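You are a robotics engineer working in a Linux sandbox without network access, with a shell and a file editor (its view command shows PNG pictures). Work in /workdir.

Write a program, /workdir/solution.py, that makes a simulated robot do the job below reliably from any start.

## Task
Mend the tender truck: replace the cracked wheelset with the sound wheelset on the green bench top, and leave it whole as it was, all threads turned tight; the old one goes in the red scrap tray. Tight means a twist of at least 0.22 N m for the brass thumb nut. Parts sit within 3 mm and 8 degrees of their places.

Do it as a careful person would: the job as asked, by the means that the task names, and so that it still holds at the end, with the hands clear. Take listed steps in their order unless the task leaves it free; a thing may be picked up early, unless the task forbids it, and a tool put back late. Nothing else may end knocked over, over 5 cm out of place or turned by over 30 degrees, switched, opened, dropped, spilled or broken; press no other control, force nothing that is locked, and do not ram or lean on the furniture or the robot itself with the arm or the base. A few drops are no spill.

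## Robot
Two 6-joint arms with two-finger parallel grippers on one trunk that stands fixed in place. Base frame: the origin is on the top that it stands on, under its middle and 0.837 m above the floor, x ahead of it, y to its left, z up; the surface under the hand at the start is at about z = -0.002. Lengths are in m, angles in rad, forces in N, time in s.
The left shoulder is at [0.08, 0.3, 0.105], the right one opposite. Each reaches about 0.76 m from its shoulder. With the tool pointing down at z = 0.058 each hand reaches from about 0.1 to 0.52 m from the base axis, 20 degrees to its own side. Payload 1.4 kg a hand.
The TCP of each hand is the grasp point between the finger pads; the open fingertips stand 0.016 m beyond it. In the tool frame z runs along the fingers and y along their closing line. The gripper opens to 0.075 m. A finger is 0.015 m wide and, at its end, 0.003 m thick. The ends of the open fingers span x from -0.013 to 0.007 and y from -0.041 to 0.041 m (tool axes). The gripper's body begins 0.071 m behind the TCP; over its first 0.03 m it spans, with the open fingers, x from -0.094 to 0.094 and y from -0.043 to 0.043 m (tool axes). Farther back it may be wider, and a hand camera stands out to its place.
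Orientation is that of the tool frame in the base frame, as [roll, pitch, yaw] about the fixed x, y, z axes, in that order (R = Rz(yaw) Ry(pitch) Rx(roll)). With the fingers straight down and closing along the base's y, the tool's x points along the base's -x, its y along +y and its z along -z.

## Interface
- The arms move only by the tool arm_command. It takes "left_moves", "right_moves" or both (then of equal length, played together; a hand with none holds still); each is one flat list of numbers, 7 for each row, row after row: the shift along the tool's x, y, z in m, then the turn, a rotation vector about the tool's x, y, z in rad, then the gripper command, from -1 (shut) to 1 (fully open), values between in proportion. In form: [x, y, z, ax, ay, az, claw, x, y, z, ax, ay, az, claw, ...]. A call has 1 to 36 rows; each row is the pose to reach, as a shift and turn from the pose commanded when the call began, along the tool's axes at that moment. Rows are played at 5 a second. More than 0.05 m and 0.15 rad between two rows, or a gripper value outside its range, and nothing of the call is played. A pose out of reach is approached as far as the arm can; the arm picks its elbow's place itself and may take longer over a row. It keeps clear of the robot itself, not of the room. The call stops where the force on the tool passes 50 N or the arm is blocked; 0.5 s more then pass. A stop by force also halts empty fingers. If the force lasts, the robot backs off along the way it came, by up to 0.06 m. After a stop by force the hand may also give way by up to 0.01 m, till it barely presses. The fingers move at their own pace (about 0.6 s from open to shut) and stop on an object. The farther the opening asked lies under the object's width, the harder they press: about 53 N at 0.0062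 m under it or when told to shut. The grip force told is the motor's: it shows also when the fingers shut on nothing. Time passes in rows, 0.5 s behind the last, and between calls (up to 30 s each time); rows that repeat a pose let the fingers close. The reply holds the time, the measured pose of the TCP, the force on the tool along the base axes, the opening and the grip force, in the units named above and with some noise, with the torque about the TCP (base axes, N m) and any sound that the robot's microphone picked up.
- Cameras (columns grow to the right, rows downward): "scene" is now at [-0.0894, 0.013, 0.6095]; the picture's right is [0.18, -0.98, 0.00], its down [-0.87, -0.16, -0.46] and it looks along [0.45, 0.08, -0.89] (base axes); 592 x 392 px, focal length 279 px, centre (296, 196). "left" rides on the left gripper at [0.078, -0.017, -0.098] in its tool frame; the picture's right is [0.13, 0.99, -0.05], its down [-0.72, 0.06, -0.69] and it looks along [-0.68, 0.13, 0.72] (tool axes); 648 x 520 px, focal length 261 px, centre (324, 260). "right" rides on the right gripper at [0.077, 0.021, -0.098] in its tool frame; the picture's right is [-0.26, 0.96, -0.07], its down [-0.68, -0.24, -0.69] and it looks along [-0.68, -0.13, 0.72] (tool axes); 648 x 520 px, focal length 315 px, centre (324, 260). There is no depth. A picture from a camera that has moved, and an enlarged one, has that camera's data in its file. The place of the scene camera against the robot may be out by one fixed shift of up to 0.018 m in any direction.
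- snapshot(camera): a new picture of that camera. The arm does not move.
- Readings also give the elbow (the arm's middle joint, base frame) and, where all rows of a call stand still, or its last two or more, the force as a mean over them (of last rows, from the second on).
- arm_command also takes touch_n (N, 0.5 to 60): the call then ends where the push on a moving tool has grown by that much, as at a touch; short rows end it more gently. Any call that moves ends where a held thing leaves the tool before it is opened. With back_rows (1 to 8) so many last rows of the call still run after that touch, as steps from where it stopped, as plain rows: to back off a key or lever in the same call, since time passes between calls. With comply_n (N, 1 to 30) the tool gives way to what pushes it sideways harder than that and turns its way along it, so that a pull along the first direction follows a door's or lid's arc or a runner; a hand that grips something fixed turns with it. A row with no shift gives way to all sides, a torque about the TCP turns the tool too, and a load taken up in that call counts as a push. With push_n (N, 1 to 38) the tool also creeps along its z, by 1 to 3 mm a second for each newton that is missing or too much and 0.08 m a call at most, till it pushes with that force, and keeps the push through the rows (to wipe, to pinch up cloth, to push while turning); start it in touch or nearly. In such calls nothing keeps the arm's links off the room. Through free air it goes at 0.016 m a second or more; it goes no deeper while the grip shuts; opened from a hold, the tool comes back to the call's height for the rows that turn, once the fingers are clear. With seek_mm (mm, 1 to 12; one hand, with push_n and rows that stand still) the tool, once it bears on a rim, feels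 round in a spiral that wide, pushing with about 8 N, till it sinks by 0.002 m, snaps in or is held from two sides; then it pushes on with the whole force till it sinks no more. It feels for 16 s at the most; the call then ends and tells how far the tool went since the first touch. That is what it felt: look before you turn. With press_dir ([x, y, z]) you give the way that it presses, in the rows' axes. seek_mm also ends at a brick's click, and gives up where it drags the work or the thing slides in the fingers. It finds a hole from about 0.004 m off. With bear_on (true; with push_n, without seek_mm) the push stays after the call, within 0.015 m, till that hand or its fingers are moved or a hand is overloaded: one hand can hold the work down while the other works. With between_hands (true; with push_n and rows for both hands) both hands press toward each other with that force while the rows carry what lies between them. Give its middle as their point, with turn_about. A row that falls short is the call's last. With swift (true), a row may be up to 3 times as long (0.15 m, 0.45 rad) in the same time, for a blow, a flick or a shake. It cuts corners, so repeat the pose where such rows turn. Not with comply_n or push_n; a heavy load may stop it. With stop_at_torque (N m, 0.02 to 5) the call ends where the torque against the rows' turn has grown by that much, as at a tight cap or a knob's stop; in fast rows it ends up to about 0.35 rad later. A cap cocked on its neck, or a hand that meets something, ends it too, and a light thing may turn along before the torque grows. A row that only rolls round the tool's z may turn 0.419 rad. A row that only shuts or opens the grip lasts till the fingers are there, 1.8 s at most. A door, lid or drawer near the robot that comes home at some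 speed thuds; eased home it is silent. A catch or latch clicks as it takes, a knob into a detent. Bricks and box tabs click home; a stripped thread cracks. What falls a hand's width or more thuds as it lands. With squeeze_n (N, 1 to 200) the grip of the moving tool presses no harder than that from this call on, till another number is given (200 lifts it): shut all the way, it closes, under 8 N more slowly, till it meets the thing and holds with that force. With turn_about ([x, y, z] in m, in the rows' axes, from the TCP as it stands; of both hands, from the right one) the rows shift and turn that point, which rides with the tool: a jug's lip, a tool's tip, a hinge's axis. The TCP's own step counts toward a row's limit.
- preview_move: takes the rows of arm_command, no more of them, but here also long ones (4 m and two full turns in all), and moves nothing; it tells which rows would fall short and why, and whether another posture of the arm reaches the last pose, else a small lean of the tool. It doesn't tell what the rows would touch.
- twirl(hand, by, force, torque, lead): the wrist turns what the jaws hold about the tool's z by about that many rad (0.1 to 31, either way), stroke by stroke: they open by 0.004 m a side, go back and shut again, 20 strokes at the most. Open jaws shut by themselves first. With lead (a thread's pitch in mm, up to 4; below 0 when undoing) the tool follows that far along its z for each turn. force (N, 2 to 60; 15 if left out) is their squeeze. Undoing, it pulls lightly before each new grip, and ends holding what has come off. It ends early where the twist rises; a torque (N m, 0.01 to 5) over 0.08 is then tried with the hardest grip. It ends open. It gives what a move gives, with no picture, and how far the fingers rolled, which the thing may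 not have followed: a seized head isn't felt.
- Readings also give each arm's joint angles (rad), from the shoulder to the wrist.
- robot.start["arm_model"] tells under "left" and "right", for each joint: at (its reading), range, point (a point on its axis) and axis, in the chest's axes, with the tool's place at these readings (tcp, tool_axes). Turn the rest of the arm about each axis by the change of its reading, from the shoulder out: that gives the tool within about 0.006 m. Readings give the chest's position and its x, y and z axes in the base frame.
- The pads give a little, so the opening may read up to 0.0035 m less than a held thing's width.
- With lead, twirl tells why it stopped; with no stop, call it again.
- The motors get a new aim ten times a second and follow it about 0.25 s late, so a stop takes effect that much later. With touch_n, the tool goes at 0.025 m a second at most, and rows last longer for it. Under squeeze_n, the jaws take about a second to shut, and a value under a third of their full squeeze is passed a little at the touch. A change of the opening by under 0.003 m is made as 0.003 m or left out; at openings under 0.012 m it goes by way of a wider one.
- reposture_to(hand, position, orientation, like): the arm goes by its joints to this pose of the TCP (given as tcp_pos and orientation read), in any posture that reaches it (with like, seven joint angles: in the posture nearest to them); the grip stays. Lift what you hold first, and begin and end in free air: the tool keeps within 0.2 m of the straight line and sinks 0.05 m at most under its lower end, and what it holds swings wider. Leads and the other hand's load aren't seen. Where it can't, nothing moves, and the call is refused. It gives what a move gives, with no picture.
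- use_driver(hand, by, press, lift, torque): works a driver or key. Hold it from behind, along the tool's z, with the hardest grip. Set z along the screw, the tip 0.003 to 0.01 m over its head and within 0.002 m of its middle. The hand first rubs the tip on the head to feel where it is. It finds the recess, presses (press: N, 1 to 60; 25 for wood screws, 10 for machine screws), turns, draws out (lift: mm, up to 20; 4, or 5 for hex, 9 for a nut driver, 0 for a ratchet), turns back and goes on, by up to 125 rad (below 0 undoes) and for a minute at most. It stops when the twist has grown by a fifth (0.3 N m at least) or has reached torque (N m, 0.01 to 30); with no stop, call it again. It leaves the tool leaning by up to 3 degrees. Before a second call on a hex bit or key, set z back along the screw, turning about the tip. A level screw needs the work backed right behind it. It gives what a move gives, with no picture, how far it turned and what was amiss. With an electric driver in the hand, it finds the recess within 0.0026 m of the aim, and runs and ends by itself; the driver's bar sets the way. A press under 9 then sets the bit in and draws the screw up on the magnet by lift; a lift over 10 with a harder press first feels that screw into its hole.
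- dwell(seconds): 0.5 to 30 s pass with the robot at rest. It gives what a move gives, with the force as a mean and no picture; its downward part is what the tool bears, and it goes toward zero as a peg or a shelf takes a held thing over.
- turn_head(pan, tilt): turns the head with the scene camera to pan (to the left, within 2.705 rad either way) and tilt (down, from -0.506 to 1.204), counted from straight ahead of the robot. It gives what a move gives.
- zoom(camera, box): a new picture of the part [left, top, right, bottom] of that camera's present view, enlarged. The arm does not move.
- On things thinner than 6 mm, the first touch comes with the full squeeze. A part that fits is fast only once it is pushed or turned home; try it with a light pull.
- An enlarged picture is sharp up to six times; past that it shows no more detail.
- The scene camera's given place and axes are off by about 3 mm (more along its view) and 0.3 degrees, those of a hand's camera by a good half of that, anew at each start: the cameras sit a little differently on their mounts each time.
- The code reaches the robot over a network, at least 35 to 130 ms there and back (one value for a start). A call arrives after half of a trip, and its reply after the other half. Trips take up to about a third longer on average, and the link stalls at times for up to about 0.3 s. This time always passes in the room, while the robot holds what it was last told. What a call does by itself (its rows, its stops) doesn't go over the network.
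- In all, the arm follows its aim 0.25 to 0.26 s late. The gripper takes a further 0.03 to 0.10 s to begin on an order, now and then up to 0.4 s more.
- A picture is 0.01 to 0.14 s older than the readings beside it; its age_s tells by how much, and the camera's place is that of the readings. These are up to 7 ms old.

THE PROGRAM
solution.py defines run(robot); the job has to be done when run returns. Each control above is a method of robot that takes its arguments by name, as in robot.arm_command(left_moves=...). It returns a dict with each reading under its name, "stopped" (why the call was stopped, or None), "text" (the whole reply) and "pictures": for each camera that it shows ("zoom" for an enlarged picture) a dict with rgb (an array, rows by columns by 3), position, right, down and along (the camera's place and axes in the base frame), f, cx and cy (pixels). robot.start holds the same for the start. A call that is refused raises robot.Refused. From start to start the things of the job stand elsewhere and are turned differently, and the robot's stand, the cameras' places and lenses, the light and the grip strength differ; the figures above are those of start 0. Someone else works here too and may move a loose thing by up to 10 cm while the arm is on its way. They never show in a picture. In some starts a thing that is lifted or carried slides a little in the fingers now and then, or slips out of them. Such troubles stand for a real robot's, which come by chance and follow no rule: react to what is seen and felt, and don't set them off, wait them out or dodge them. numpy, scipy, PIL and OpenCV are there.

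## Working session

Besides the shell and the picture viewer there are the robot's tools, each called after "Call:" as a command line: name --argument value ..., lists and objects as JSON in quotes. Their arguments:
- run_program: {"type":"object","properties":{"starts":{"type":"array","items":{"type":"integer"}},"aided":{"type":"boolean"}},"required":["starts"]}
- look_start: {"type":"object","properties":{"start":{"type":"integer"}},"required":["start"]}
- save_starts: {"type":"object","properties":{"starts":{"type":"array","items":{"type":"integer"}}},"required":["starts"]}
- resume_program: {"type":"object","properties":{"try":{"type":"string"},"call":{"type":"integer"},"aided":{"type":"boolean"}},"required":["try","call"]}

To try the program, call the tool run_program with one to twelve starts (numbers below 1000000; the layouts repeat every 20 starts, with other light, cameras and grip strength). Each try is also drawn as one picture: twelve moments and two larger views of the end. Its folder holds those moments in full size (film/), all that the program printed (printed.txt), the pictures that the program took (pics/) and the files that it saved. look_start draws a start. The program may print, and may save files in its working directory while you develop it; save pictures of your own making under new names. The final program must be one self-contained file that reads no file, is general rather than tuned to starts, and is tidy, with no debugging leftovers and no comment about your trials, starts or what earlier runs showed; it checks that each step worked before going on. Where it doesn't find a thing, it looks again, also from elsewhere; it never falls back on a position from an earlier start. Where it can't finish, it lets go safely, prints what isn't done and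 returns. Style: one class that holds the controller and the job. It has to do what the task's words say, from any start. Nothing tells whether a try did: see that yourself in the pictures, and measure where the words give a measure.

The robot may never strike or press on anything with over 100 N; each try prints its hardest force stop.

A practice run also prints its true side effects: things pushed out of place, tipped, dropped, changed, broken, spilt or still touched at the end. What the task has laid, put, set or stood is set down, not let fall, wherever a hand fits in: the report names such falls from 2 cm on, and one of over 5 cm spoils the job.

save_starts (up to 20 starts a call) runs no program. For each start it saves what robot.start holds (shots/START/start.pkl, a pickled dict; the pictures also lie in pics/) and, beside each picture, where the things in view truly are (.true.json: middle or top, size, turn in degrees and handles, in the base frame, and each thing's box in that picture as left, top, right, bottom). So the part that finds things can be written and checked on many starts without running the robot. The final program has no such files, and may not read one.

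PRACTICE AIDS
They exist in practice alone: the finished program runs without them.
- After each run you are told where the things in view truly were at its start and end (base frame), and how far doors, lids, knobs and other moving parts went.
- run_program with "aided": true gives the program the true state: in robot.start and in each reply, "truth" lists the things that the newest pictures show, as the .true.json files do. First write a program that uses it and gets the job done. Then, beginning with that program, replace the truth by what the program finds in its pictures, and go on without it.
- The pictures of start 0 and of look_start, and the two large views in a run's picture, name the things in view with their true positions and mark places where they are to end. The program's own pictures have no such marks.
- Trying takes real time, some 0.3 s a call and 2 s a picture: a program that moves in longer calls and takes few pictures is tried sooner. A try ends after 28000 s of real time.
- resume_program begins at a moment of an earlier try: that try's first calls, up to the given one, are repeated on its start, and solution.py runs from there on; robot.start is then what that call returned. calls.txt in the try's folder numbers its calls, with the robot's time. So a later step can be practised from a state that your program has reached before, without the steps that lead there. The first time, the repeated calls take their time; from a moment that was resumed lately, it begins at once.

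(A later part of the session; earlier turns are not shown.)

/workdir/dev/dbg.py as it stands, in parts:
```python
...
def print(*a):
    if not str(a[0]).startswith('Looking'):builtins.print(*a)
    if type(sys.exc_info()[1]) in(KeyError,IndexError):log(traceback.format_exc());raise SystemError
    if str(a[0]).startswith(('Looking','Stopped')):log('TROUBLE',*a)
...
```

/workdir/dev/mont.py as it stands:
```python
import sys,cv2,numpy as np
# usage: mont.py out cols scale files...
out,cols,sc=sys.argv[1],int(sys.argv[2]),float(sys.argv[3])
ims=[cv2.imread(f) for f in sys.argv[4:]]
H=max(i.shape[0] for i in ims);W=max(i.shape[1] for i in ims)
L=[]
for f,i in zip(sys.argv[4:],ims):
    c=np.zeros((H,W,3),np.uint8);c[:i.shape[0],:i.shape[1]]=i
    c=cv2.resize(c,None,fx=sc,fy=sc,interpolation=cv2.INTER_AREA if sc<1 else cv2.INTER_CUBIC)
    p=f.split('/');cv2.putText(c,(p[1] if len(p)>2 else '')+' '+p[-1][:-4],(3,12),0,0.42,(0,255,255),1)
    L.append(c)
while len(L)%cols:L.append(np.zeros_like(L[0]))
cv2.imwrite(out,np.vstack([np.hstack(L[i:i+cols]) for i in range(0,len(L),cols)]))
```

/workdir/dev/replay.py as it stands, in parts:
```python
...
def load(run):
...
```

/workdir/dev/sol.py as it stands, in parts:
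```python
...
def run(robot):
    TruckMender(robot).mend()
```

View /tmp/a.png

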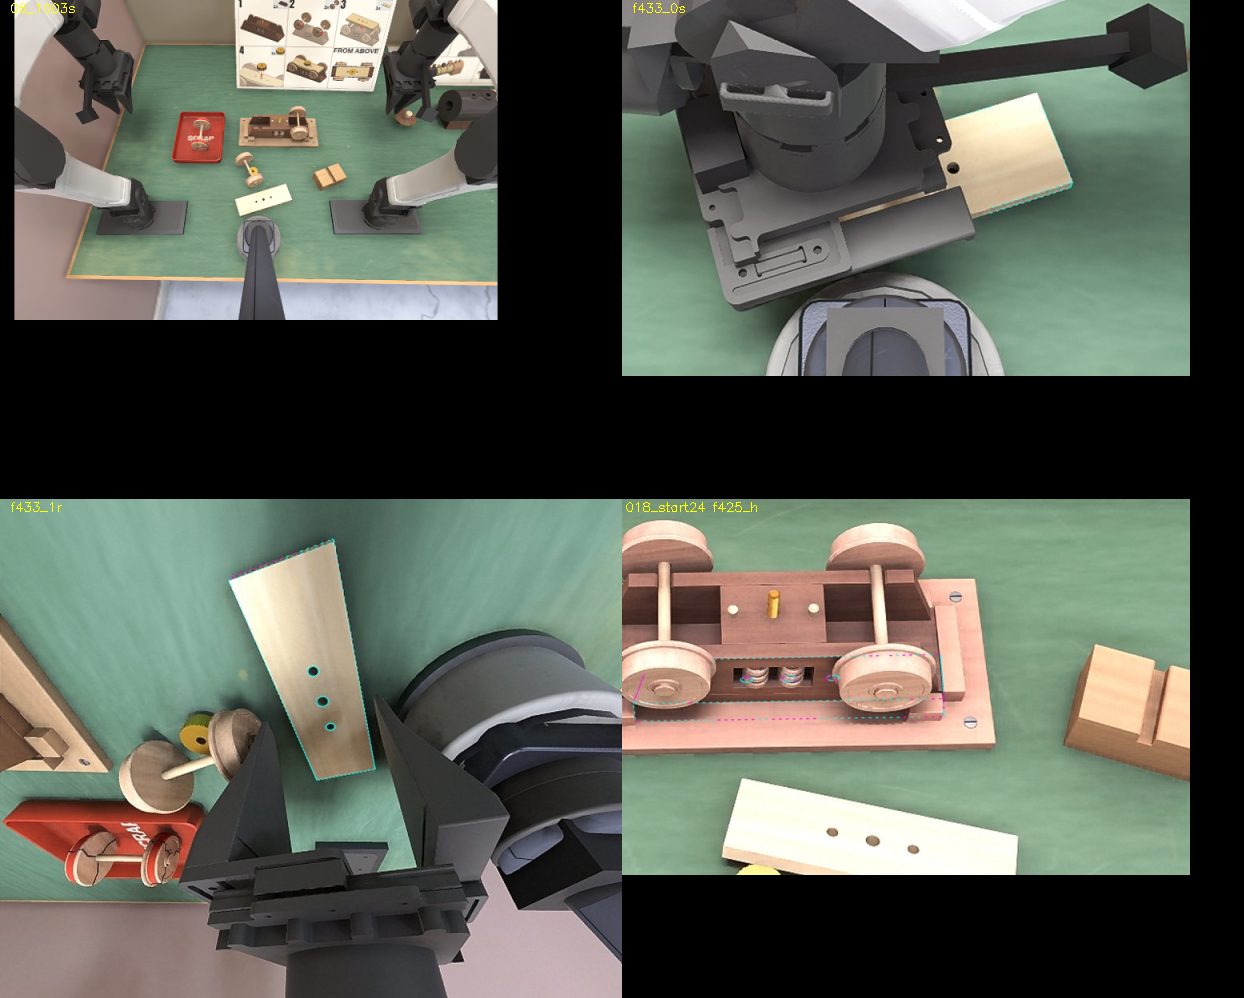

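```bash
cd /workdir/runs && for f in 01[678]_start*/out.txt; do grep -H -B6 "left the tool" $f | grep -E "arm_c|twirl" | cut -c1-210 | sed 's/.out.txt//; s/arm_c//; s/, / /g'; done; cat ../dev/sl.py; for r in 016 017 018; do python3 ../dev/sl.py $r; done
```

```text
016_start8-170 250s  l n6 aim[297.8 92.4 98.0]  at [298.1 93.7 94.8] F [-1.4 0.2 -1.9] Tz 0.03 gap 44.5 50.8 q [1.33 -0.67]  
016_start8:173 254s  l n16 aim[137.2 132.2 37.3]  at [139.1 131.9 118.9] F [1.5 -2.1 1.5] Tz -0.04 gap 0.0 39.3 q [1.35 -0.74] stopped in row 11 (left hand): the held thing left the tool; th
016_start9-202 301s  l n36 aim[294.0 267.7 189.7]  at [295.0 266.3 188.6] F [3.3 -1.4 3.9] Tz 0.02 gap 46.5 58.7 q [1.46 -0.13]  
016_start9-203 303s  l n6 aim[268.9 319.4 187.8]  at [270.3 319.4 186.8] F [0.6 -0.5 1.2] Tz -0.04 gap 46.5 58.9 q [1.46 -0.07]  
016_start9:205 306s  l n36 aim[91.4 -87.8 113.2]  at [306.2 187.0 178.7] F [-0.2 0.4 -1.1] Tz -0.01 gap 0.0 45.9 q [1.46 -0.22] stopped in row 13 (left hand): the held thing left the tool; t
017_start16-173 271s  r n7 aim[288.3 -50.7 101.6]  at [288.3 -51.0 97.4] F [0.7 0.3 -0.6] Tz 0.0 gap 47.7 58.7 q [1.32 -0.76]  
017_start16:176 274s  r n21 aim[363.1 -273.6 29.5]  at [313.7 -126.3 105.5] F [1.9 2.5 0.2] Tz -0.07 gap 0.0 45.6 q [1.3 -0.79] stopped in row 7 (right hand): the held thing left the tool; t
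017_start8-310 444s  l n1 aim[138.1 132.2 18.1] {'squeeze_n': 200} at [138.5 131.3 18.2] F [-0.6 -1.0 -0.3] Tz 0.02 gap 44.5 51.3 q [0.93 -0.72]  
017_start8-311 446s  l n9 aim[138.1 132.2 42.8]  at [138.3 132.7 39.8] F [0.2 -0.4 -1.1] Tz -0.02 gap 44.5 51.0 q [1.03 -0.72]  
017_start8:314 448s  l n16 aim[301.9 96.0 102.8]  at [176.7 122.4 67.3] F [-1.2 0.0 -1.1] Tz 0.03 gap 0.0 39.4 q [1.14 -0.74] stopped in row 6 (left hand): the held thing left the tool; the 
017_start9-280 402s  l n1 aim[122.9 -29.7 22.3] {'squeeze_n': 200} at [123.5 -29.0 21.6] F [-0.7 1.1 -0.1] Tz 0.02 gap 46.5 58.3 q [1.02 -0.13]  
017_start9-281 404s  l n9 aim[122.9 -29.7 48.0]  at [124.1 -28.9 43.4] F [-1.5 4.0 -1.7] Tz 0.01 gap 46.3 57.5 q [1.11 -0.13]  
017_start9:284 409s  l n19 aim[306.6 2.1 114.5]  at [306.1 1.9 116.0] F [-2.1 1.9 -0.5] Tz 0.08 gap 0.0 0.1 q [1.48 -0.58] stopped in row 19 (left hand): the held thing left the tool; the co
018_start23-193 323s  r n1 aim[144.2 -16.3 15.0] {'squeeze_n': 200} at [144.5 -17.7 15.0] F [0.0 -1.6 -0.5] Tz 0.0 gap 46.4 57.4 q [0.92 -0.24]  
018_start23-194 325s  r n9 aim[144.2 -16.3 40.4]  at [144.7 -18.2 37.1] F [0.1 -0.6 -1.6] Tz 0.0 gap 46.4 56.5 q [1.02 -0.24]  
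018_start23:197 330s  r n31 aim[396.7 -238.2 30.7]  at [259.6 -116.6 104.7] F [0.2 0.2 -0.5] Tz 0.03 gap 0.0 43.7 q [1.23 -0.7] stopped in row 15 (right hand): the held thing left the tool; 
018_start23-436 747s  r n1 aim[127.2 -42.4 14.3] {'squeeze_n': 200} at [126.1 -42.9 13.3] F [-0.8 -0.9 0.0] Tz 0.03 gap 46.4 56.9 q [0.88 -0.19]  
018_start23-437 750s  r n9 aim[127.2 -42.4 39.7]  at [125.9 -44.2 35.8] F [0.4 -0.9 -2.1] Tz 0.03 gap 46.4 56.8 q [0.98 -0.19]  
018_start23:440 752s  r n13 aim[179.9 -39.3 62.3]  at [162.4 -39.9 61.7] F [0.2 0.6 0.5] Tz 0.04 gap 0.0 43.6 q [1.07 -0.3] stopped in row 5 (right hand): the held thing left the tool; the c
018_start24-210 326s  r n6 aim[261.8 -38.5 98.4]  at [262.8 -38.6 93.6] F [-0.1 0.3 -1.9] Tz -0.01 gap 44.8 50.9 q [1.35 -0.61]  
018_start24:213 330s  r n18 aim[112.4 76.5 32.2]  at [200.3 10.2 103.7] F [1.0 0.6 -0.2] Tz 0.01 gap 0.0 39.7 q [1.4 -0.4] stopped in row 8 (right hand): the held thing left the tool; the co
018_start31-353 557s  r n13 aim[285.1 -44.8 104.5]  at [284.2 -44.5 104.2] F [0.1 0.6 -0.1] Tz -0.01 gap 44.7 51.0 q [1.39 -0.68]  
018_start31:356 560s  r n9 aim[281.8 -44.5 94.0]  at [282.8 -44.3 93.4] F [1.1 0.0 -0.3] Tz -0.04 gap 0.0 39.4 q [1.34 -0.69] stopped in row 6 (right hand): the held thing left the tool; the
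import sys,glob,re,numpy as np
for d in sorted(glob.glob('/workdir/runs/%s*'%sys.argv[1]),key=lambda d:int(d.split('start')[-1])):
    L=open(d+'/out.txt').read().split('\n');out=[d.split('_')[-1]];force=0;seq=[];name=None
    for l in L+['0 gap 0 0']:
        w=l.split()
        if w and w[0].isdigit():
            m=re.search(r'gap ([\d.]+) ([\d.]+)',l)
            if m:
                force=float(m[2])
                if force<5 and seq:
                    a=np.array(seq);out.append('%s z%.0f..%.0f xy%.0f r%.0f F%.0f |'%(name[:3],a[0,2],a[-1,2],np.ptp(a[:,:2],axis=0).max(),np.ptp(np.unwrap(a[:,3:],period=360,axis=0),axis=0).max(),F));seq=[]
                F=force
        elif len(w)>3 and w[1]=='in' and w[2] in('left','right') and force>5:
            seq.append([float(x) for x in re.findall(r'-?[\d.]+',l.split('hand')[0])]);name=w[0]
    print(' '.join(out))
start0 nut z20..20 xy0 r1 F53 | kee z19..19 xy0 r0 F53 | cra z28..28 xy0 r1 F53 | spa z28..27 xy0 r0 F53 | kee z18..18 xy0 r1 F53 | nut z20..21 xy1 r1 F53 |
start2
start3 nut z20..21 xy0 r0 F57 | kee z19..19 xy0 r0 F57 | cra z27..27 xy0 r0 F57 | spa z27..27 xy0 r1 F57 | kee z19..19 xy0 r0 F57 | nut z20..20 xy0 r0 F56 |
start4 nut z20..20 xy0 r0 F51 | kee z17..17 xy0 r1 F52 | cra z26..27 xy0 r0 F51 | spa z27..26 xy0 r1 F51 | kee z18..18 xy0 r1 F51 | nut z20..20 xy1 r1 F51 |
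start5 nut z20..20 xy0 r0 F58 | kee z18..18 xy0 r0 F58 | cra z27..28 xy0 r0 F58 | spa z28..27 xy0 r1 F58 | kee z20..20 xy0 r1 F58 | nut z20..20 xy0 r0 F58 |
start6
start7
start8 nut z19..19 xy0 r0 F51 | kee z18..18 xy0 r0 F39 |
start9 nut z20..20 xy0 r0 F59 | kee z18..18 xy0 r0 F46 |
start10
start11 nut z20..21 xy0 r0 F51 | kee z18..19 xy0 r0 F50 | cra z28..28 xy0 r0 F51 | spa z26..26 xy0 r1 F51 | kee z18..20 xy0 r1 F51 | nut z20..20 xy0 r1 F51 |
start13
start2 nut z20..20 xy0 r0 F51 | kee z18..18 xy0 r0 F51 | cra z28..27 xy0 r1 F51 | spa z28..27 xy0 r1 F51 | kee z19..19 xy0 r1 F51 | nut z20..17 xy13 r6 F51 |
start6 nut z20..20 xy0 r0 F54 | kee z18..21 xy0 r1 F53 | cra z27..27 xy0 r0 F54 | spa z27..26 xy0 r1 F54 | kee z18..18 xy0 r1 F54 | nut z20..21 xy0 r0 F54 |
start7 nut z19..20 xy0 r0 F50 | kee z17..17 xy0 r0 F50 | cra z26..26 xy0 r0 F50 | spa z27..26 xy0 r1 F50 | kee z18..22 xy0 r2 F50 | nut z20..20 xy0 r0 F50 |
start8 nut z19..20 xy0 r0 F51 | kee z18..17 xy0 r0 F51 | cra z26..26 xy0 r0 F51 | spa z27..27 xy0 r2 F51 | kee z18..18 xy0 r0 F39 |
start9 nut z20..21 xy0 r0 F59 | kee z18..18 xy0 r0 F59 | cra z27..26 xy0 r0 F60 | spa z27..26 xy0 r1 F59 | kee z22..22 xy0 r0 F58 |
start10 nut z20..20 xy0 r0 F52 | kee z19..19 xy0 r0 F53 | cra z28..28 xy0 r1 F53 | spa z28..28 xy0 r0 F52 | kee z19..19 xy0 r0 F53 | nut z20..19 xy1 r1 F53 |
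start12 nut z19..19 xy0 r0 F51 | kee z18..18 xy0 r0 F51 | cra z27..27 xy0 r1 F51 | spa z28..28 xy0 r0 F51 | kee z18..18 xy0 r0 F51 | nut z19..19 xy1 r0 F51 |
start13 nut z20..20 xy0 r0 F58 | kee z18..18 xy0 r0 F58 | cra z28..28 xy0 r0 F58 | spa z28..27 xy0 r2 F58 | kee z18..19 xy0 r0 F58 | nut z20..20 xy1 r1 F58 |
start14 nut z20..20 xy0 r0 F52 | kee z19..19 xy0 r0 F52 | cra z27..27 xy0 r0 F52 | spa z27..27 xy0 r0 F52 | kee z18..18 xy0 r0 F52 | nut z20..20 xy0 r1 F53 |
start15 nut z20..20 xy0 r0 F53 | kee z19..19 xy0 r0 F52 | cra z27..28 xy0 r0 F52 | spa z26..26 xy0 r0 F52 | kee z19..19 xy0 r1 F52 | nut z19..18 xy1 r0 F52 |
start16 nut z20..20 xy0 r0 F59 | kee z18..18 xy0 r0 F46 |
start18 nut z20..21 xy0 r0 F57 | kee z18..18 xy0 r0 F56 | cra z28..28 xy0 r0 F57 | spa z28..27 xy1 r1 F57 | kee z20..20 xy0 r0 F57 | nut z20..21 xy1 r1 F57 |
start2 nut z20..20 xy0 r0 F36 | nut z20..20 xy0 r0 F51 | kee z18..18 xy0 r0 F36 | kee z19..19 xy0 r0 F51 | cra z28..28 xy0 r0 F51 | cra z28..28 xy0 r0 F51 | spa z28..28 xy0 r1 F51 | kee z18..18 xy0 r1 F51 | nut z20..21 xy1 r1 F51 |
start17 nut z20..20 xy0 r0 F55 | kee z18..18 xy0 r0 F41 | kee z18..18 xy0 r0 F55 | cra z28..28 xy0 r25 F55 | spa z27..28 xy0 r2 F55 | kee z19..19 xy0 r0 F55 | nut z20..20 xy1 r1 F55 |
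start19 nut z20..20 xy0 r0 F42 | nut z19..19 xy0 r0 F54 | kee z18..18 xy0 r1 F43 | kee z24..24 xy0 r0 F55 | cra z28..28 xy0 r0 F55 | spa z28..28 xy0 r0 F42 | spa z27..27 xy0 r0 F42 | spa z28..28 xy0 r0 F42 | spa z27..27 xy0 r0 F42 | spa z27..27 xy0 r0 F55 | kee z19..19 xy0 r2 F55 | nut z19..19 xy0 r0 F40 | nut z19..19 xy0 r1 F55 |
start20 nut z19..19 xy0 r0 F53 | kee z18..18 xy0 r0 F52 | cra z28..28 xy0 r0 F38 | cra z27..27 xy0 r0 F53 | spa z28..27 xy1 r0 F53 | kee z18..18 xy0 r0 F36 |
start21 nut z20..20 xy0 r0 F50 | kee z18..18 xy0 r0 F50 | cra z28..28 xy0 r0 F50 | spa z27..27 xy0 r1 F50 | kee z19..19 xy0 r0 F39 |
start23 nut z20..20 xy0 r0 F57 | kee z18..18 xy0 r0 F41 | kee z18..18 xy0 r0 F44 | kee z17..17 xy0 r0 F44 | kee z18..18 xy0 r0 F57 | cra z26..25 xy0 r0 F57 | spa z26..26 xy0 r1 F56 | kee z18..18 xy0 r0 F39 | kee z38..38 xy0 r0 F57 | kee z17..17 xy0 r0 F44 | kee z19..19 xy0 r0 F57 | nut z20..21 xy0 r0 F56 |
start24 nut z20..20 xy0 r0 F38 | nut z20..20 xy0 r0 F51 | kee z18..18 xy0 r0 F40 | kee z19..19 xy0 r0 F50 | cra z26..26 xy0 r0 F37 | cra z27..27 xy0 r0 F37 | cra z27..27 xy0 r0 F36 | cra z27..27 xy0 r0 F51 | spa z26..25 xy0 r1 F51 | kee z18..18 xy0 r0 F37 |
start25 nut z19..19 xy0 r0 F40 | nut z20..20 xy0 r0 F58 | kee z19..19 xy0 r0 F58 | cra z27..27 xy0 r0 F58 | spa z27..27 xy0 r0 F44 | spa z26..25 xy1 r2 F57 | kee z19..19 xy0 r0 F40 | kee z17..17 xy0 r0 F58 | nut z23..21 xy2 r2 F58 |
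start28 nut z19..20 xy0 r0 F51 | kee z18..18 xy0 r0 F39 | kee z18..18 xy0 r0 F39 | kee z18..18 xy0 r0 F51 | cra z26..26 xy0 r0 F51 | spa z27..27 xy0 r0 F38 | kee z19..19 xy0 r0 F51 | nut z20..19 xy1 r1 F51 |
start31 nut z20..20 xy0 r0 F51 | kee z18..18 xy0 r0 F52 | cra z27..27 xy0 r0 F51 | spa z27..26 xy0 r2 F51 | kee z19..19 xy0 r0 F39 | kee z18..18 xy0 r0 F36 | kee z18..18 xy0 r0 F36 | kee z19..19 xy0 r0 F39 | nut z19..19 xy0 r0 F51 |
start33 nut z20..20 xy0 r0 F58 | kee z18..18 xy0 r1 F58 | cra z28..28 xy0 r0 F58 | spa z27..26 xy0 r1 F59 | spa z27..26 xy0 r0 F58 |
start36 nut z19..19 xy0 r0 F42 | nut z20..20 xy0 r0 F43 | nut z19..19 xy0 r0 F59 | kee z18..18 xy0 r0 F45 | kee z19..19 xy0 r0 F42 | kee z18..18 xy0 r0 F45 | kee z17..17 xy0 r0 F40 |
```

```bash
cd /workdir/runs/018_start25 && awk '/STEP spare/{p=1} p' out.txt | grep -vE "^[0-9]+ [0-9]+s" | sed 's/hand err.*//; s/, / /g; s/ s=.*//' | cut -c1-170 | sed -n '14,150p' | grep -v " in right\| in left"
```

```text
    spare in truck [192.3 -85.3 -27.9] [0.0 0.4 -162.8] | true [0.175 -0.185 0.03] -71.0 11 err [1.4 -0.7 -2.1]
   fit@272 scene+right spare=0.78
    spare in truck [191.8 -85.4 -15.4] [0.4 0.0 -163.0] | true [0.175 -0.185 0.043] -71.0 12 err [1.4 -0.2 -2.2]
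DROP ['spare'] [209.5 -157.7 106.3]
TROUBLE Looking again: injected.
   SAVED 273
   fit@276 scene spare=0.18
   fit@277 scene spare=0.21
   hunt@279 scene spare 0.51 [251.2 -8.2 46.2] 29.2
   hunt@280 scene spare 0.44 [200.8 -63.0 95.8] 46.7
   hunt@281 scene spare 0.46 [246.2 39.0 54.1] 42.9
   hunt@282 scene spare 0.65 [241.5 68.5 73.3] 5.7
REGAINED None
    spare in truck [-51.2 -15.3 15.9] [6.9 -5.6 -179.3] | true [0.256 0.071 0.052] -88.0 11 err [-14.5 -2.5 21.3]
STEP spare truck
PLAN spare truck left tips [0.0 36.8 11.4] head -180.0 tilt 0.0 goal [260.6 -39.9 51.1] 91.7 0.2s
   fit@286 scene+left spare=0.68
    spare in truck [-51.4 -10.2 14.4] [6.9 -0.5 -179.7] | true [0.256 0.071 0.052] -88.0 11 err [-9.5 -2.2 20.1]
   fit@289 scene+left spare=0.72
    spare in truck [-51.4 -9.6 13.3] [-6.9 -0.4 179.7] | true [0.256 0.071 0.052] -88.0 11 err [-9.0 -2.2 19.1]
   fit@292 scene+left spare=0.65
    spare in truck [-51.4 -9.7 13.4] [6.9 -0.7 -179.4] | true [0.256 0.071 0.052] -88.0 11 err [-9.1 -2.2 19.2]
   fit@296 scene+left spare=0.70
    spare in truck [-51.9 -9.5 25.7] [-0.1 0.3 -179.7] | true [0.256 0.072 0.065] -88.0 12 err [-9.0 -2.7 19.1]
   fit@299 scene+left jig=0.79 truck=0.50 sound=0.17 spare=0.69
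   fit@299 scene+left jig=0.79 truck=0.54 sound=0.18 spare=0.70
   fit@299 left+scene jig=0.86 truck=0.47 sound=0.16 spare=0.59
   fit@299 scene+left sound=0.21
   fit@299 left+scene sound=0.23
    spare in truck [36.6 2.8 35.3] [1.1 -1.7 179.8] | true [0.267 -0.022 0.085] -88.0 13 err [-4.8 0.3 9.3]
   fit@302 scene+left jig=0.77 truck=0.56 sound=0.18 spare=0.69
   fit@302 scene+left jig=0.89 truck=0.68 sound=0.17 spare=0.71
   fit@302 left+scene jig=0.90 truck=0.68 sound=0.18 spare=0.75
   fit@302 scene+left sound=0.20
   fit@302 left+scene sound=0.22
    spare in truck [38.0 7.0 26.8] [3.0 -4.5 179.8] | true [0.266 -0.023 0.085] -88.0 14 err [1.0 -0.0 0.4]
   fit@305 scene+left jig=0.90 truck=0.67 sound=0.18 spare=0.74
   fit@305 scene+left jig=0.91 truck=0.68 sound=0.14 spare=0.74
   fit@305 left+scene jig=0.91 truck=0.68 sound=0.17 spare=0.74
   fit@305 scene+left sound=0.18
   fit@305 left+scene sound=0.19
    spare in truck [38.2 7.0 26.9] [-3.2 4.3 -179.8] | true [0.267 -0.024 0.085] -88.0 14 err [-0.1 0.7 0.4]
   fit@308 scene+left jig=0.90 truck=0.66 sound=0.17 spare=0.74
   fit@308 scene+left jig=0.91 truck=0.65 sound=0.18 spare=0.74
   fit@308 left+scene jig=0.90 truck=0.66 sound=0.14 spare=0.74
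   fit@308 scene+left sound=0.22
   fit@308 left+scene sound=0.21
    spare in truck [38.8 6.8 26.7] [-3.4 4.7 -179.9] | true [0.266 -0.024 0.085] -87.0 14 err [0.3 0.2 0.3]
   fit@311 scene+left jig=0.91 truck=0.67 sound=0.19 spare=0.73
   fit@311 scene+left jig=0.91 truck=0.67 sound=0.20 spare=0.73
   fit@311 left+scene jig=0.91 truck=0.68 sound=0.14 spare=0.73
   fit@311 scene+left sound=0.24
   fit@311 left+scene sound=0.24
    spare in truck [43.6 3.4 26.1] [-2.8 3.2 -179.9] | true [0.263 -0.029 0.085] -88.0 14 err [0.3 0.0 -0.4]
   fit@314 scene+left jig=0.90 truck=0.68 sound=0.20 spare=0.73
   fit@314 scene+left jig=0.90 truck=0.68 sound=0.21 spare=0.72
   fit@314 left+scene jig=0.90 truck=0.68 sound=0.20 spare=0.73
   fit@314 scene+left sound=0.25
   fit@314 left+scene sound=0.21
    spare in truck [57.4 -5.0 25.6] [-0.1 0.5 179.8] | true [0.254 -0.044 0.084] -88.0 12 err [0.9 0.5 0.0]
   fit@317 scene+left jig=0.91 truck=0.69 sound=0.21 spare=0.73
   fit@317 scene+left jig=0.91 truck=0.69 sound=0.21 spare=0.73
   fit@317 left+scene jig=0.91 truck=0.69 sound=0.18 spare=0.73
   fit@317 scene+left sound=0.24
   fit@317 left+scene sound=0.25
    spare in truck [56.4 -2.6 27.1] [-0.1 0.3 179.7] | true [0.257 -0.043 0.086] -89.0 12 err [0.5 0.6 -0.3]
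   fit@320 scene+left jig=0.91 truck=0.67 sound=0.20 spare=0.72
   fit@320 scene+left jig=0.91 truck=0.67 sound=0.20 spare=0.72
   fit@320 left+scene jig=0.91 truck=0.67 sound=0.20 spare=0.72
   fit@320 scene+left sound=0.25
   fit@320 left+scene sound=0.25
    spare in truck [55.4 -0.7 28.2] [0.0 -0.4 -179.8] | true [0.259 -0.042 0.087] -88.0 12 err [0.4 0.7 -0.3]
   fit@323 scene+left jig=0.90 truck=0.67 sound=0.18 spare=0.73
   fit@323 scene+left jig=0.90 truck=0.66 sound=0.16 spare=0.74
   fit@323 left+scene jig=0.90 truck=0.67 sound=0.20 spare=0.73
   fit@323 scene+left sound=0.23
   fit@323 left+scene sound=0.23
    spare in truck [54.4 -1.1 16.8] [-0.4 -0.7 -179.8] | true [0.258 -0.04 0.075] -88.0 12 err [0.9 -0.3 0.0]
   fit@326 scene+left jig=0.89 truck=0.70 sound=0.15 spare=0.74
   fit@326 scene+left jig=0.89 truck=0.70 sound=0.16 spare=0.74
   fit@326 left+scene jig=0.89 truck=0.70 sound=0.17 spare=0.74
   fit@326 scene+left sound=0.21
   fit@326 left+scene sound=0.21
    spare in truck [53.8 -1.6 5.8] [-0.5 -0.7 -179.8] | true [0.258 -0.04 0.063] -88.0 12 err [0.4 0.3 0.6]
   fit@329 scene+left jig=0.90 truck=0.71 sound=0.18 spare=0.71
   fit@329 scene+left jig=0.90 truck=0.72 sound=0.14 spare=0.71
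   fit@329 left+scene jig=0.90 truck=0.71 sound=0.18 spare=0.71
   fit@329 scene+left sound=0.21
   fit@329 left+scene sound=0.23
    spare in truck [54.0 -1.6 -4.8] [-0.5 -0.6 -179.8] | true [0.258 -0.04 0.052] -88.0 12 err [0.3 0.1 0.8]
   fit@334 scene+left jig=0.91 truck=0.71 sound=0.20 spare=0.74
   fit@334 scene+left jig=0.91 truck=0.71 sound=0.17 spare=0.74
   fit@334 left+scene jig=0.91 truck=0.71 sound=0.21 spare=0.74
   fit@334 scene+left sound=0.23
   fit@334 left+scene sound=0.25
    spare in truck [54.1 -1.4 -5.3] [-0.0 -0.0 0.1] | true [0.258 -0.04 0.052] -88.0 11 err [0.6 0.0 0.1]
   SAVED 334
STEP keeper truck
PLAN keeper truck left tips [0.0 0.0 2.1] head 0.0 tilt 0.0 goal [258.4 16.0 57.7] -88.3 0.5s
   fit@339 scene+left keeper=0.99
    keeper in truck [70.1 -135.7 -55.1] [-0.1 -0.1 -29.7] | true [0.12 -0.061 0.004] -118.0 0 err [0.3 0.5 0.9]
   fit@342 scene+left keeper=0.99
    keeper in truck [70.1 -135.6 -55.1] [-0.1 -0.1 -29.6] | true [0.12 -0.061 0.004] -118.0 0 err [0.5 0.5 0.9]
   fit@345 scene+left keeper=0.99
    keeper in truck [70.2 -135.7 -55.1] [-0.1 -0.2 -29.7] | true [0.12 -0.061 0.004] -118.0 0 err [0.4 0.4 0.9]
   fit@349 scene+left keeper=0.99
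    keeper in truck [69.4 -135.8 -34.1] [-0.4 0.4 -29.7] | true [0.12 -0.06 0.026] -118.0 1 err [0.2 0.1 0.7]
DROP ['keeper'] [136.0 -52.2 57.7]
TROUBLE Looking again: injected.
   SAVED 350
   fit@353 scene keeper=0.34
   fit@354 scene keeper=0.56
   hunt@356 scene keeper 0.77 [196.0 6.0 86.5] 25.4
   hunt@357 scene keeper 0.74 [195.1 17.7 87.6] 25.7
   hunt@358 scene keeper 0.74 [180.6 16.4 110.3] 10.2
   hunt@359 scene keeper 0.76 [179.5 15.3 112.5] 9.8
```

```bash
cd /workdir/dev && cat t12.py; cat > pp.py <<'E'
# pp.py RUN scale n1 n2 ...: montage of the raw pictures of these calls -> /tmp/a.png
import sys,subprocess
exec(open('/workdir/dev/replay.py').read())
fs=[]
for a in sys.argv[3:]:
    if 'start' in a: tape=load(a);continue
    n=int(a)
    while not tape[n][2]['pictures']:n+=1
    fs.append(list(tape[n][2]['pictures'].values())[0]['file']);print(n,tape[n][:2])
subprocess.run(['python3','/workdir/dev/mont.py','/tmp/a.png',sys.argv[1],sys.argv[2]]+fs)
E
python3 pp.py 3 0.85 018_start25 278 355 356 404 409 018_start19 300 321 342 343
```

```text
exec(open('/workdir/dev/replay.py').read())
Dbg.DRAW=False
log=lambda *a:None
ims=[]
for run,st,full,calls in (('017_start9',284,288,(287,291)),('017_start16',176,180,(179,181,182)),('017_start8',314,318,(317,319)),('017_start18',311,314,(313,315))):
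  T=load(run);name='nut' if st==311 else 'keeper'
  for n in calls:
    m=state(run,st);m.first_sight=m.from_above(view(m,T,10));view(m,T,full);S=m.newcomers()
    if n==calls[0] and name=='keeper':ims.append(np.dstack([np.uint8(S[::-1,::-1])*255]*3))
    v=view(m,T,n);mid=m.points_at(v,np.array([296.,196]),.04);m.place(name,pose(-UP),None,doubt(0,0))
    t=time.time();q,b=m.hunt(name,v,mid,grown(S,.015),True);m.place(name,b if q else pose(),None,FOUND_PLAY);W=m.spot(name,(0,0,4.5))
    print(run,n,'%.2f %.0fs'%(q,time.time()-t),mm(W[:3,3]),dg(np.arccos(W[2,2])),[(t['centre'],t['tilt']) for t in m.robot.truth if ' '+name in t['name'] and 'centre' in t])
    ims.append(m.draw(v,[name],.75))
cv2.imwrite('/workdir/dev/a.png',np.vstack([np.hstack([cv2.resize(i,(370,245)) for i in ims[i:i+4]]) for i in range(0,12,4)]))
278 ('snapshot', {'camera': 'scene'})
355 ('snapshot', {'camera': 'scene'})
356 ('zoom', {'camera': 'scene', 'box': [261, 152, 375, 228]})
406 ('zoom', {'camera': 'scene', 'box': [231, 139, 341, 212]})
409 ('snapshot', {'camera': 'scene'})
300 ('snapshot', {'camera': 'scene'})
321 ('snapshot', {'camera': 'scene'})
342 ('zoom', {'camera': 'scene', 'box': [291, 131, 411, 210]})
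343 ('zoom', {'camera': 'scene', 'box': [307, 116, 424, 193]})
```

View /tmp/a.png

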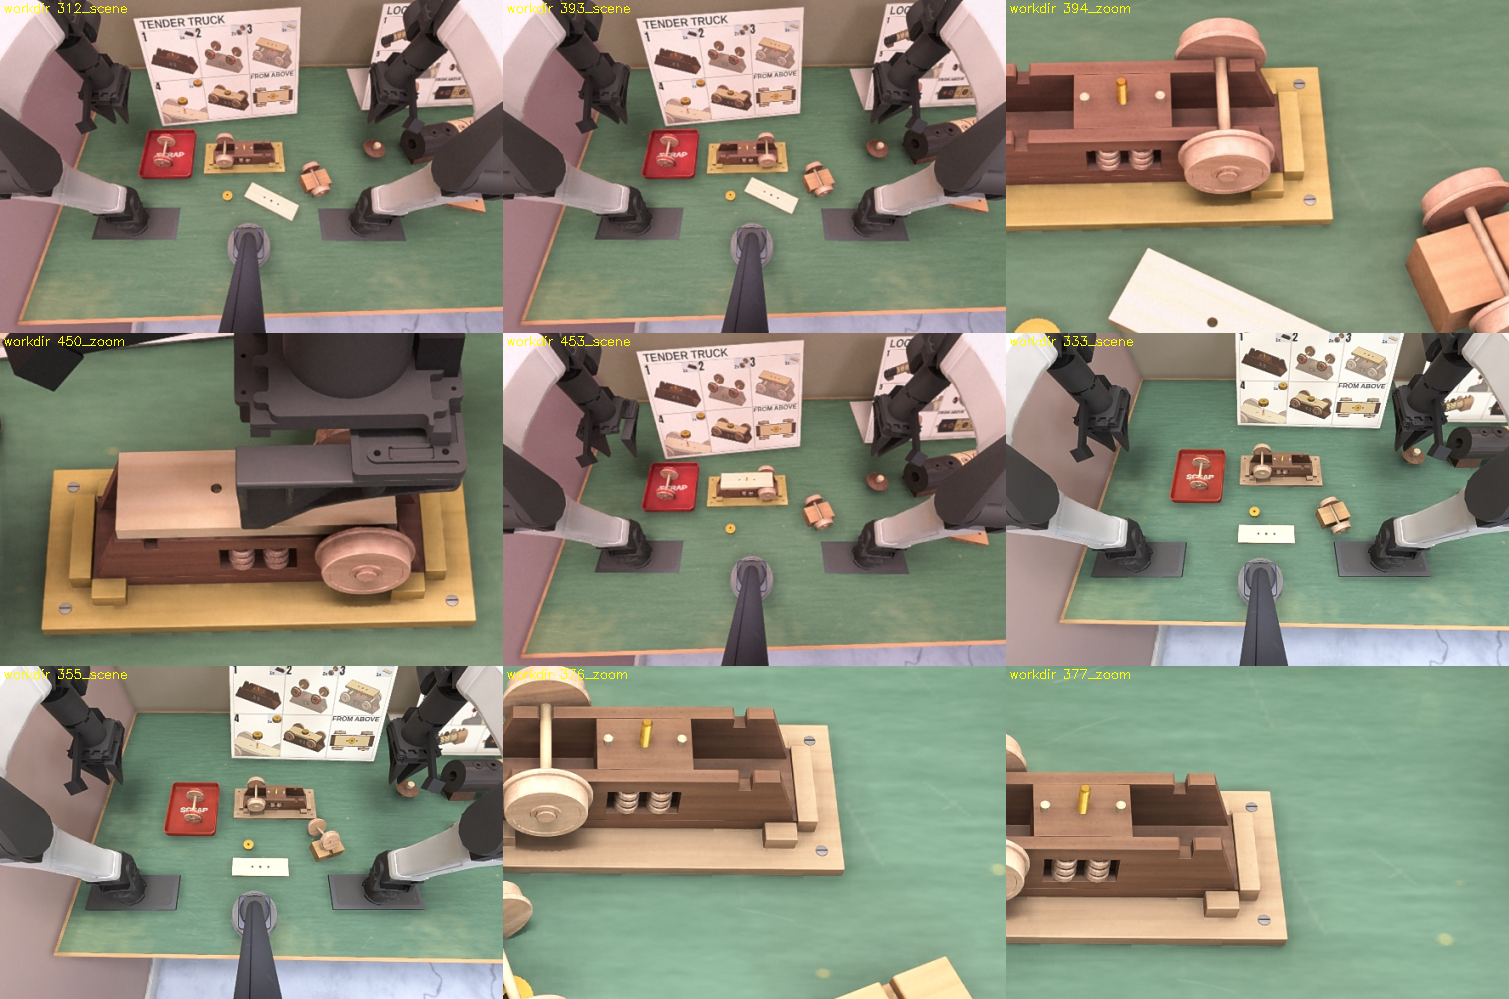

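```bash
cd /workdir; ls dev/pp.py; cd runs/018_start25 && awk '/hunt@359/{p=1} p' out.txt | grep -vE "^[0-9]+ [0-9]+s" | sed 's/hand err.*//; s/, / /g; s/ s=.*//' | cut -c1-150 | grep -v " in right\| in left" | grep -E "hunt|REG|PLAN|keeper in|STEP|TROU" | head -32; cd ../018_start19; awk '/SAVED 568/{p=1} p' out.txt | sed 's/hand err.*//; s/, / /g; s/ s=.*//' | cut -c1-150 | grep -E "hunt|REG|PLAN|keeper in truck|STEP|TROU" | head -70
```

```text
dev/pp.py
   hunt@359 scene keeper 0.76 [179.5 15.3 112.5] 9.8
   hunt@360 scene keeper 0.70 [195.5 20.8 86.5] 25.7
   hunt@361 scene keeper 0.64 [248.5 36.4 59.2] 20.7
   hunt@362 scene keeper 0.72 [378.2 -54.1 103.3] 144.7
   hunt@363 scene keeper 0.65 [232.5 20.0 104.6] 77.3
   hunt@364 scene keeper 0.59 [287.6 217.8 65.0] 126.0
   hunt@365 scene keeper 0.71 [402.2 60.7 56.1] 142.1
   hunt@366 scene keeper 0.66 [380.3 -54.6 91.4] 175.8
   hunt@367 scene keeper 0.55 [303.3 222.2 42.8] 41.6
   hunt@369 left keeper 0.99 [135.9 -49.2 -3.8] 1.2
REGAINED None
    keeper in truck [59.1 -122.2 -53.9] [-0.9 0.9 -28.3] | true [0.137 -0.053 0.004] -117.0 0 err [-2.9 4.1 2.3]
STEP keeper truck
PLAN keeper truck left tips [0.0 0.0 2.1] head 0.0 tilt 0.0 goal [258.3 16.0 57.7] -88.3 0.4s
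    keeper in truck [62.8 -119.9 -52.8] [0.0 0.3 -28.3] | true [0.137 -0.053 0.004] -117.0 0 err [-0.6 0.4 3.5]
    keeper in truck [62.8 -119.4 -53.4] [0.3 -0.1 -28.3] | true [0.137 -0.053 0.004] -117.0 0 err [-0.1 0.5 2.8]
    keeper in truck [62.8 -119.4 -53.3] [0.3 -0.3 -28.3] | true [0.137 -0.053 0.004] -117.0 0 err [-0.1 0.5 3.0]
    keeper in truck [62.9 -119.5 -31.0] [0.2 -0.2 -28.3] | true [0.137 -0.053 0.027] -117.0 0 err [-0.2 0.4 3.1]
    keeper in truck [2.4 -1.9 30.4] [-1.0 0.1 -0.5] | true [0.256 0.013 0.094] -89.0 0 err [0.4 0.5 -0.2]
    keeper in truck [-0.6 0.6 21.5] [-0.3 -0.1 0.1] | true [0.259 0.017 0.084] -88.0 0 err [-0.1 -0.3 0.7]
    keeper in truck [-0.4 0.4 21.7] [-0.3 0.0 0.1] | true [0.258 0.016 0.085] -88.0 0 err [0.7 0.5 -0.0]
    keeper in truck [-0.5 0.1 11.9] [-0.0 -0.0 0.2] | true [0.258 0.017 0.075] -88.0 0 err [0.6 -0.3 -0.1]
    keeper in truck [-0.0 0.3 4.5] [0.1 -0.3 0.1] | true [0.258 0.016 0.067] -88.0 0 err [0.8 0.2 0.1]
    keeper in truck [-0.2 0.0 0.2] [0.1 -0.3 0.1] | true [0.258 0.016 0.063] -88.0 0 err [0.5 0.3 -0.3]
    keeper in truck [-0.1 -0.0 -0.1] [-0.0 0.0 0.1] | true [0.258 0.016 0.062] -88.0 0 err [0.5 0.3 0.4]
STEP nut truck
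PLAN nut truck left tips [-0.0 0.0 3.6] head -90.0 tilt 0.0 goal [258.5 16.2 73.1] 31.8 0.5s
STEP tighten
    keeper in truck [-0.6 -0.3 0.2] [0.0 -0.0 6.3] | true [0.254 0.017 0.062] -77.0 0 err [4.8 0.3 0.5]
TROUBLE Looking again: the sound is not where it was.
REGAINED truck
TROUBLE Looking again: the sound is not where it was.
REGAINED None
    keeper in truck [-43.9 -210.9 -54.7] [0.3 -0.0 18.2] | true [0.104 -0.014 -0.004] -72.0 0 err [-1.9 0.7 7.9]
STEP keeper truck
PLAN keeper truck right tips [0.0 -0.0 4.1] head -180.0 tilt 24.0 goal [315.9 -60.6 55.9] -90.7 0.4s
    keeper in truck [-44.1 -210.8 -55.1] [0.3 0.1 18.3] | true [0.104 -0.014 -0.004] -72.0 0 err [-1.8 0.8 7.5]
    keeper in truck [-44.0 -210.8 -54.9] [0.1 0.1 18.3] | true [0.104 -0.014 -0.004] -72.0 0 err [-1.9 0.8 7.7]
    keeper in truck [-44.1 -210.6 -55.3] [0.3 0.1 18.3] | true [0.104 -0.014 -0.004] -72.0 0 err [-1.7 0.8 7.2]
    keeper in truck [-44.0 -210.8 -55.1] [0.1 -0.0 18.3] | true [0.104 -0.014 -0.004] -72.0 0 err [-1.8 0.8 7.5]
    keeper in truck [-44.1 -210.7 -55.0] [0.2 0.1 18.3] | true [0.104 -0.014 -0.004] -72.0 0 err [-1.8 0.8 7.6]
    keeper in truck [-44.4 -212.3 -34.3] [-0.3 0.0 18.3] | true [0.102 -0.013 0.017] -72.0 0 err [-1.5 0.2 7.7]
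    keeper in truck [-14.6 -11.2 42.8] [-1.8 4.3 1.9] | true [0.309 -0.047 0.098] -89.0 5 err [-3.9 0.9 6.0]
    keeper in truck [-14.5 20.1 36.7] [4.8 4.7 -1.1] | true [0.341 -0.047 0.092] -92.0 7 err [-4.8 0.3 5.9]
    keeper in truck [-14.0 21.6 35.8] [5.0 5.0 -0.9] | true [0.342 -0.048 0.091] -91.0 7 err [-4.2 0.8 6.0]
    keeper in truck [-13.9 22.1 35.8] [5.5 5.1 -0.8] | true [0.343 -0.048 0.091] -91.0 8 err [-4.7 0.7 5.9]
    keeper in truck [1.3 1.0 27.5] [0.6 1.4 -0.4] | true [0.321 -0.063 0.082] -91.0 2 err [-4.0 0.8 6.6]
    keeper in truck [1.6 1.9 26.8] [0.7 0.2 -0.2] | true [0.322 -0.063 0.082] -91.0 1 err [-4.3 0.5 5.9]
    keeper in truck [0.6 0.8 26.9] [0.1 0.1 -0.1] | true [0.321 -0.062 0.082] -91.0 0 err [-4.5 0.5 5.9]
    keeper in truck [1.6 -0.3 28.0] [0.1 -0.0 -0.3] | true [0.32 -0.063 0.083] -91.0 0 err [-4.7 0.6 6.0]
    keeper in truck [-2.1 4.9 21.3] [1.6 0.9 -0.4] | true [0.325 -0.06 0.076] -91.0 2 err [-4.3 1.1 6.3]
    keeper in truck [-3.1 6.6 19.2] [2.0 1.3 -0.5] | true [0.327 -0.059 0.074] -91.0 3 err [-4.6 1.1 6.1]
    keeper in truck [1.0 2.0 22.1] [0.5 -0.0 -0.2] | true [0.322 -0.063 0.077] -91.0 1 err [-4.2 1.1 6.1]
    keeper in truck [-0.7 1.5 22.3] [0.2 0.1 -0.1] | true [0.321 -0.061 0.077] -91.0 1 err [-3.8 0.9 6.2]
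    keeper in truck [-0.3 0.8 22.3] [0.3 0.2 -0.1] | true [0.321 -0.061 0.077] -91.0 1 err [-4.3 0.4 6.3]
    keeper in truck [-3.1 4.4 19.0] [1.5 1.0 -0.0] | true [0.325 -0.059 0.074] -91.0 2 err [-4.8 1.2 5.9]
    keeper in truck [-0.1 0.9 21.6] [0.3 0.4 -0.1] | true [0.321 -0.062 0.076] -91.0 1 err [-4.3 1.3 6.5]
    keeper in truck [0.2 0.6 21.5] [0.5 0.3 -0.4] | true [0.321 -0.062 0.076] -91.0 1 err [-4.6 0.9 6.5]
    keeper in truck [0.4 0.3 21.9] [0.3 0.2 -0.2] | true [0.32 -0.062 0.076] -91.0 1 err [-3.9 0.8 6.8]
    keeper in truck [-2.3 3.5 19.0] [1.6 1.2 -0.3] | true [0.324 -0.059 0.074] -91.0 2 err [-4.7 0.4 5.9]
    keeper in truck [-0.2 0.7 21.1] [0.3 0.3 -0.0] | true [0.321 -0.062 0.076] -91.0 1 err [-4.4 1.3 6.0]
    keeper in truck [0.4 -0.1 21.6] [0.3 0.2 -0.0] | true [0.32 -0.062 0.076] -91.0 0 err [-4.3 0.8 6.6]
    keeper in truck [-0.1 -0.1 21.6] [0.2 0.1 -0.0] | true [0.32 -0.061 0.076] -91.0 0 err [-4.2 0.3 6.6]
    keeper in truck [-2.7 3.0 19.0] [1.2 0.9 -0.1] | true [0.323 -0.059 0.074] -91.0 2 err [-4.2 0.8 5.9]
    keeper in truck [0.3 -0.3 21.5] [-0.0 0.2 -0.1] | true [0.32 -0.062 0.076] -91.0 0 err [-4.5 0.9 6.5]
    keeper in truck [-2.1 2.7 18.9] [0.8 0.7 -0.2] | true [0.323 -0.059 0.073] -91.0 1 err [-4.4 0.3 6.9]
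    keeper in truck [0.3 0.2 21.1] [0.1 0.1 -0.1] | true [0.32 -0.062 0.076] -91.0 0 err [-3.9 0.9 6.1]
    keeper in truck [-0.1 -0.7 21.2] [0.1 0.2 -0.2] | true [0.319 -0.061 0.076] -91.0 0 err [-3.9 0.3 6.1]
    keeper in truck [-2.3 2.1 18.9] [1.0 0.8 -0.3] | true [0.322 -0.059 0.073] -91.0 1 err [-4.0 0.5 6.8]
    keeper in truck [-0.2 -0.3 21.1] [-0.2 0.1 0.1] | true [0.32 -0.061 0.076] -91.0 0 err [-4.4 0.5 6.1]
    keeper in truck [-2.2 2.4 19.0] [0.9 0.9 -0.0] | true [0.323 -0.059 0.073] -91.0 1 err [-4.8 0.4 6.9]
    keeper in truck [1.6 -0.0 21.2] [-0.2 -0.2 0.1] | true [0.32 -0.063 0.076] -91.0 0 err [-4.2 0.7 6.2]
    keeper in truck [0.7 -0.1 21.0] [-0.4 -0.3 -0.0] | true [0.32 -0.062 0.075] -91.0 0 err [-4.2 0.6 6.9]
    keeper in truck [1.2 -0.0 20.7] [-0.1 -0.3 -0.1] | true [0.32 -0.063 0.075] -91.0 0 err [-4.1 1.2 6.7]
    keeper in truck [-0.4 1.9 18.9] [0.9 0.6 -0.2] | true [0.322 -0.061 0.073] -91.0 1 err [-4.2 0.7 6.9]
    keeper in truck [-1.0 0.8 19.2] [-0.5 -0.3 -0.1] | true [0.321 -0.06 0.074] -91.0 0 err [-4.2 0.4 6.2]
    keeper in truck [-0.5 0.3 20.0] [-0.7 -0.4 -0.0] | true [0.321 -0.061 0.074] -91.0 1 err [-4.7 0.9 6.9]
    keeper in truck [-0.9 0.8 19.4] [-0.5 -0.5 0.0] | true [0.321 -0.06 0.074] -91.0 1 err [-4.2 0.4 6.4]
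    keeper in truck [-1.4 1.3 18.9] [0.1 -0.1 -0.1] | true [0.322 -0.06 0.073] -91.0 0 err [-4.6 0.9 6.8]
    keeper in truck [0.5 0.7 19.4] [-0.4 -0.2 0.1] | true [0.321 -0.062 0.074] -91.0 0 err [-4.2 1.0 6.4]
    keeper in truck [0.8 0.8 19.8] [-0.4 -0.3 0.0] | true [0.321 -0.062 0.074] -91.0 0 err [-4.0 0.7 6.8]
    keeper in truck [-0.7 0.5 13.8] [-0.3 0.7 -0.3] | true [0.321 -0.061 0.068] -91.0 1 err [-4.3 1.2 6.6]
    keeper in truck [0.0 -0.4 2.7] [-0.7 0.7 -0.3] | true [0.32 -0.061 0.057] -91.0 1 err [-4.3 0.3 6.3]
    keeper in truck [-0.1 -0.0 0.0] [-0.2 0.2 -0.4] | true [0.321 -0.061 0.054] -91.0 0 err [-4.8 0.5 6.6]
    keeper in truck [-0.1 -0.0 -0.0] [-0.0 -0.0 -0.2] | true [0.321 -0.061 0.054] -91.0 0 err [-4.5 0.6 6.6]
STEP nut truck
PLAN nut truck right tips [0.0 0.0 3.6] head 60.0 tilt 0.0 goal [316.4 -60.5 72.3] -31.0 0.6s
TROUBLE Looking again: the fingers missed the nut.
   hunt@747 scene nut 0.91 [203.4 23.7 -0.7] 2.0
REGAINED None
STEP nut truck
PLAN nut truck right tips [0.0 0.0 3.6] head 90.0 tilt 0.0 goal [316.4 -60.5 72.3] -61.0 0.6s
TROUBLE Looking again: the fingers missed the nut.
REGAINED None
STEP nut truck
PLAN nut truck right tips [0.0 0.0 3.6] head 90.0 tilt 0.0 goal [316.4 -60.5 72.3] -61.0 0.6s
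TROUBLE Looking again: the fingers missed the nut.
   hunt@790 scene nut 0.95 [202.9 22.9 -1.5] 1.9
REGAINED None
STEP nut truck
PLAN nut truck right tips [-0.0 0.0 3.6] head -210.0 tilt 0.0 goal [316.4 -60.5 72.3] -121.0 0.7s
TROUBLE Looking again: injected.
```

```bash
cd /workdir/dev && python3 pp.py 3 0.85 018_start19 620 621 738 739 018_start20 337 018_start21 299 018_start36 302 319 018_start25 600 >/dev/null
```

```text
(no output)
```

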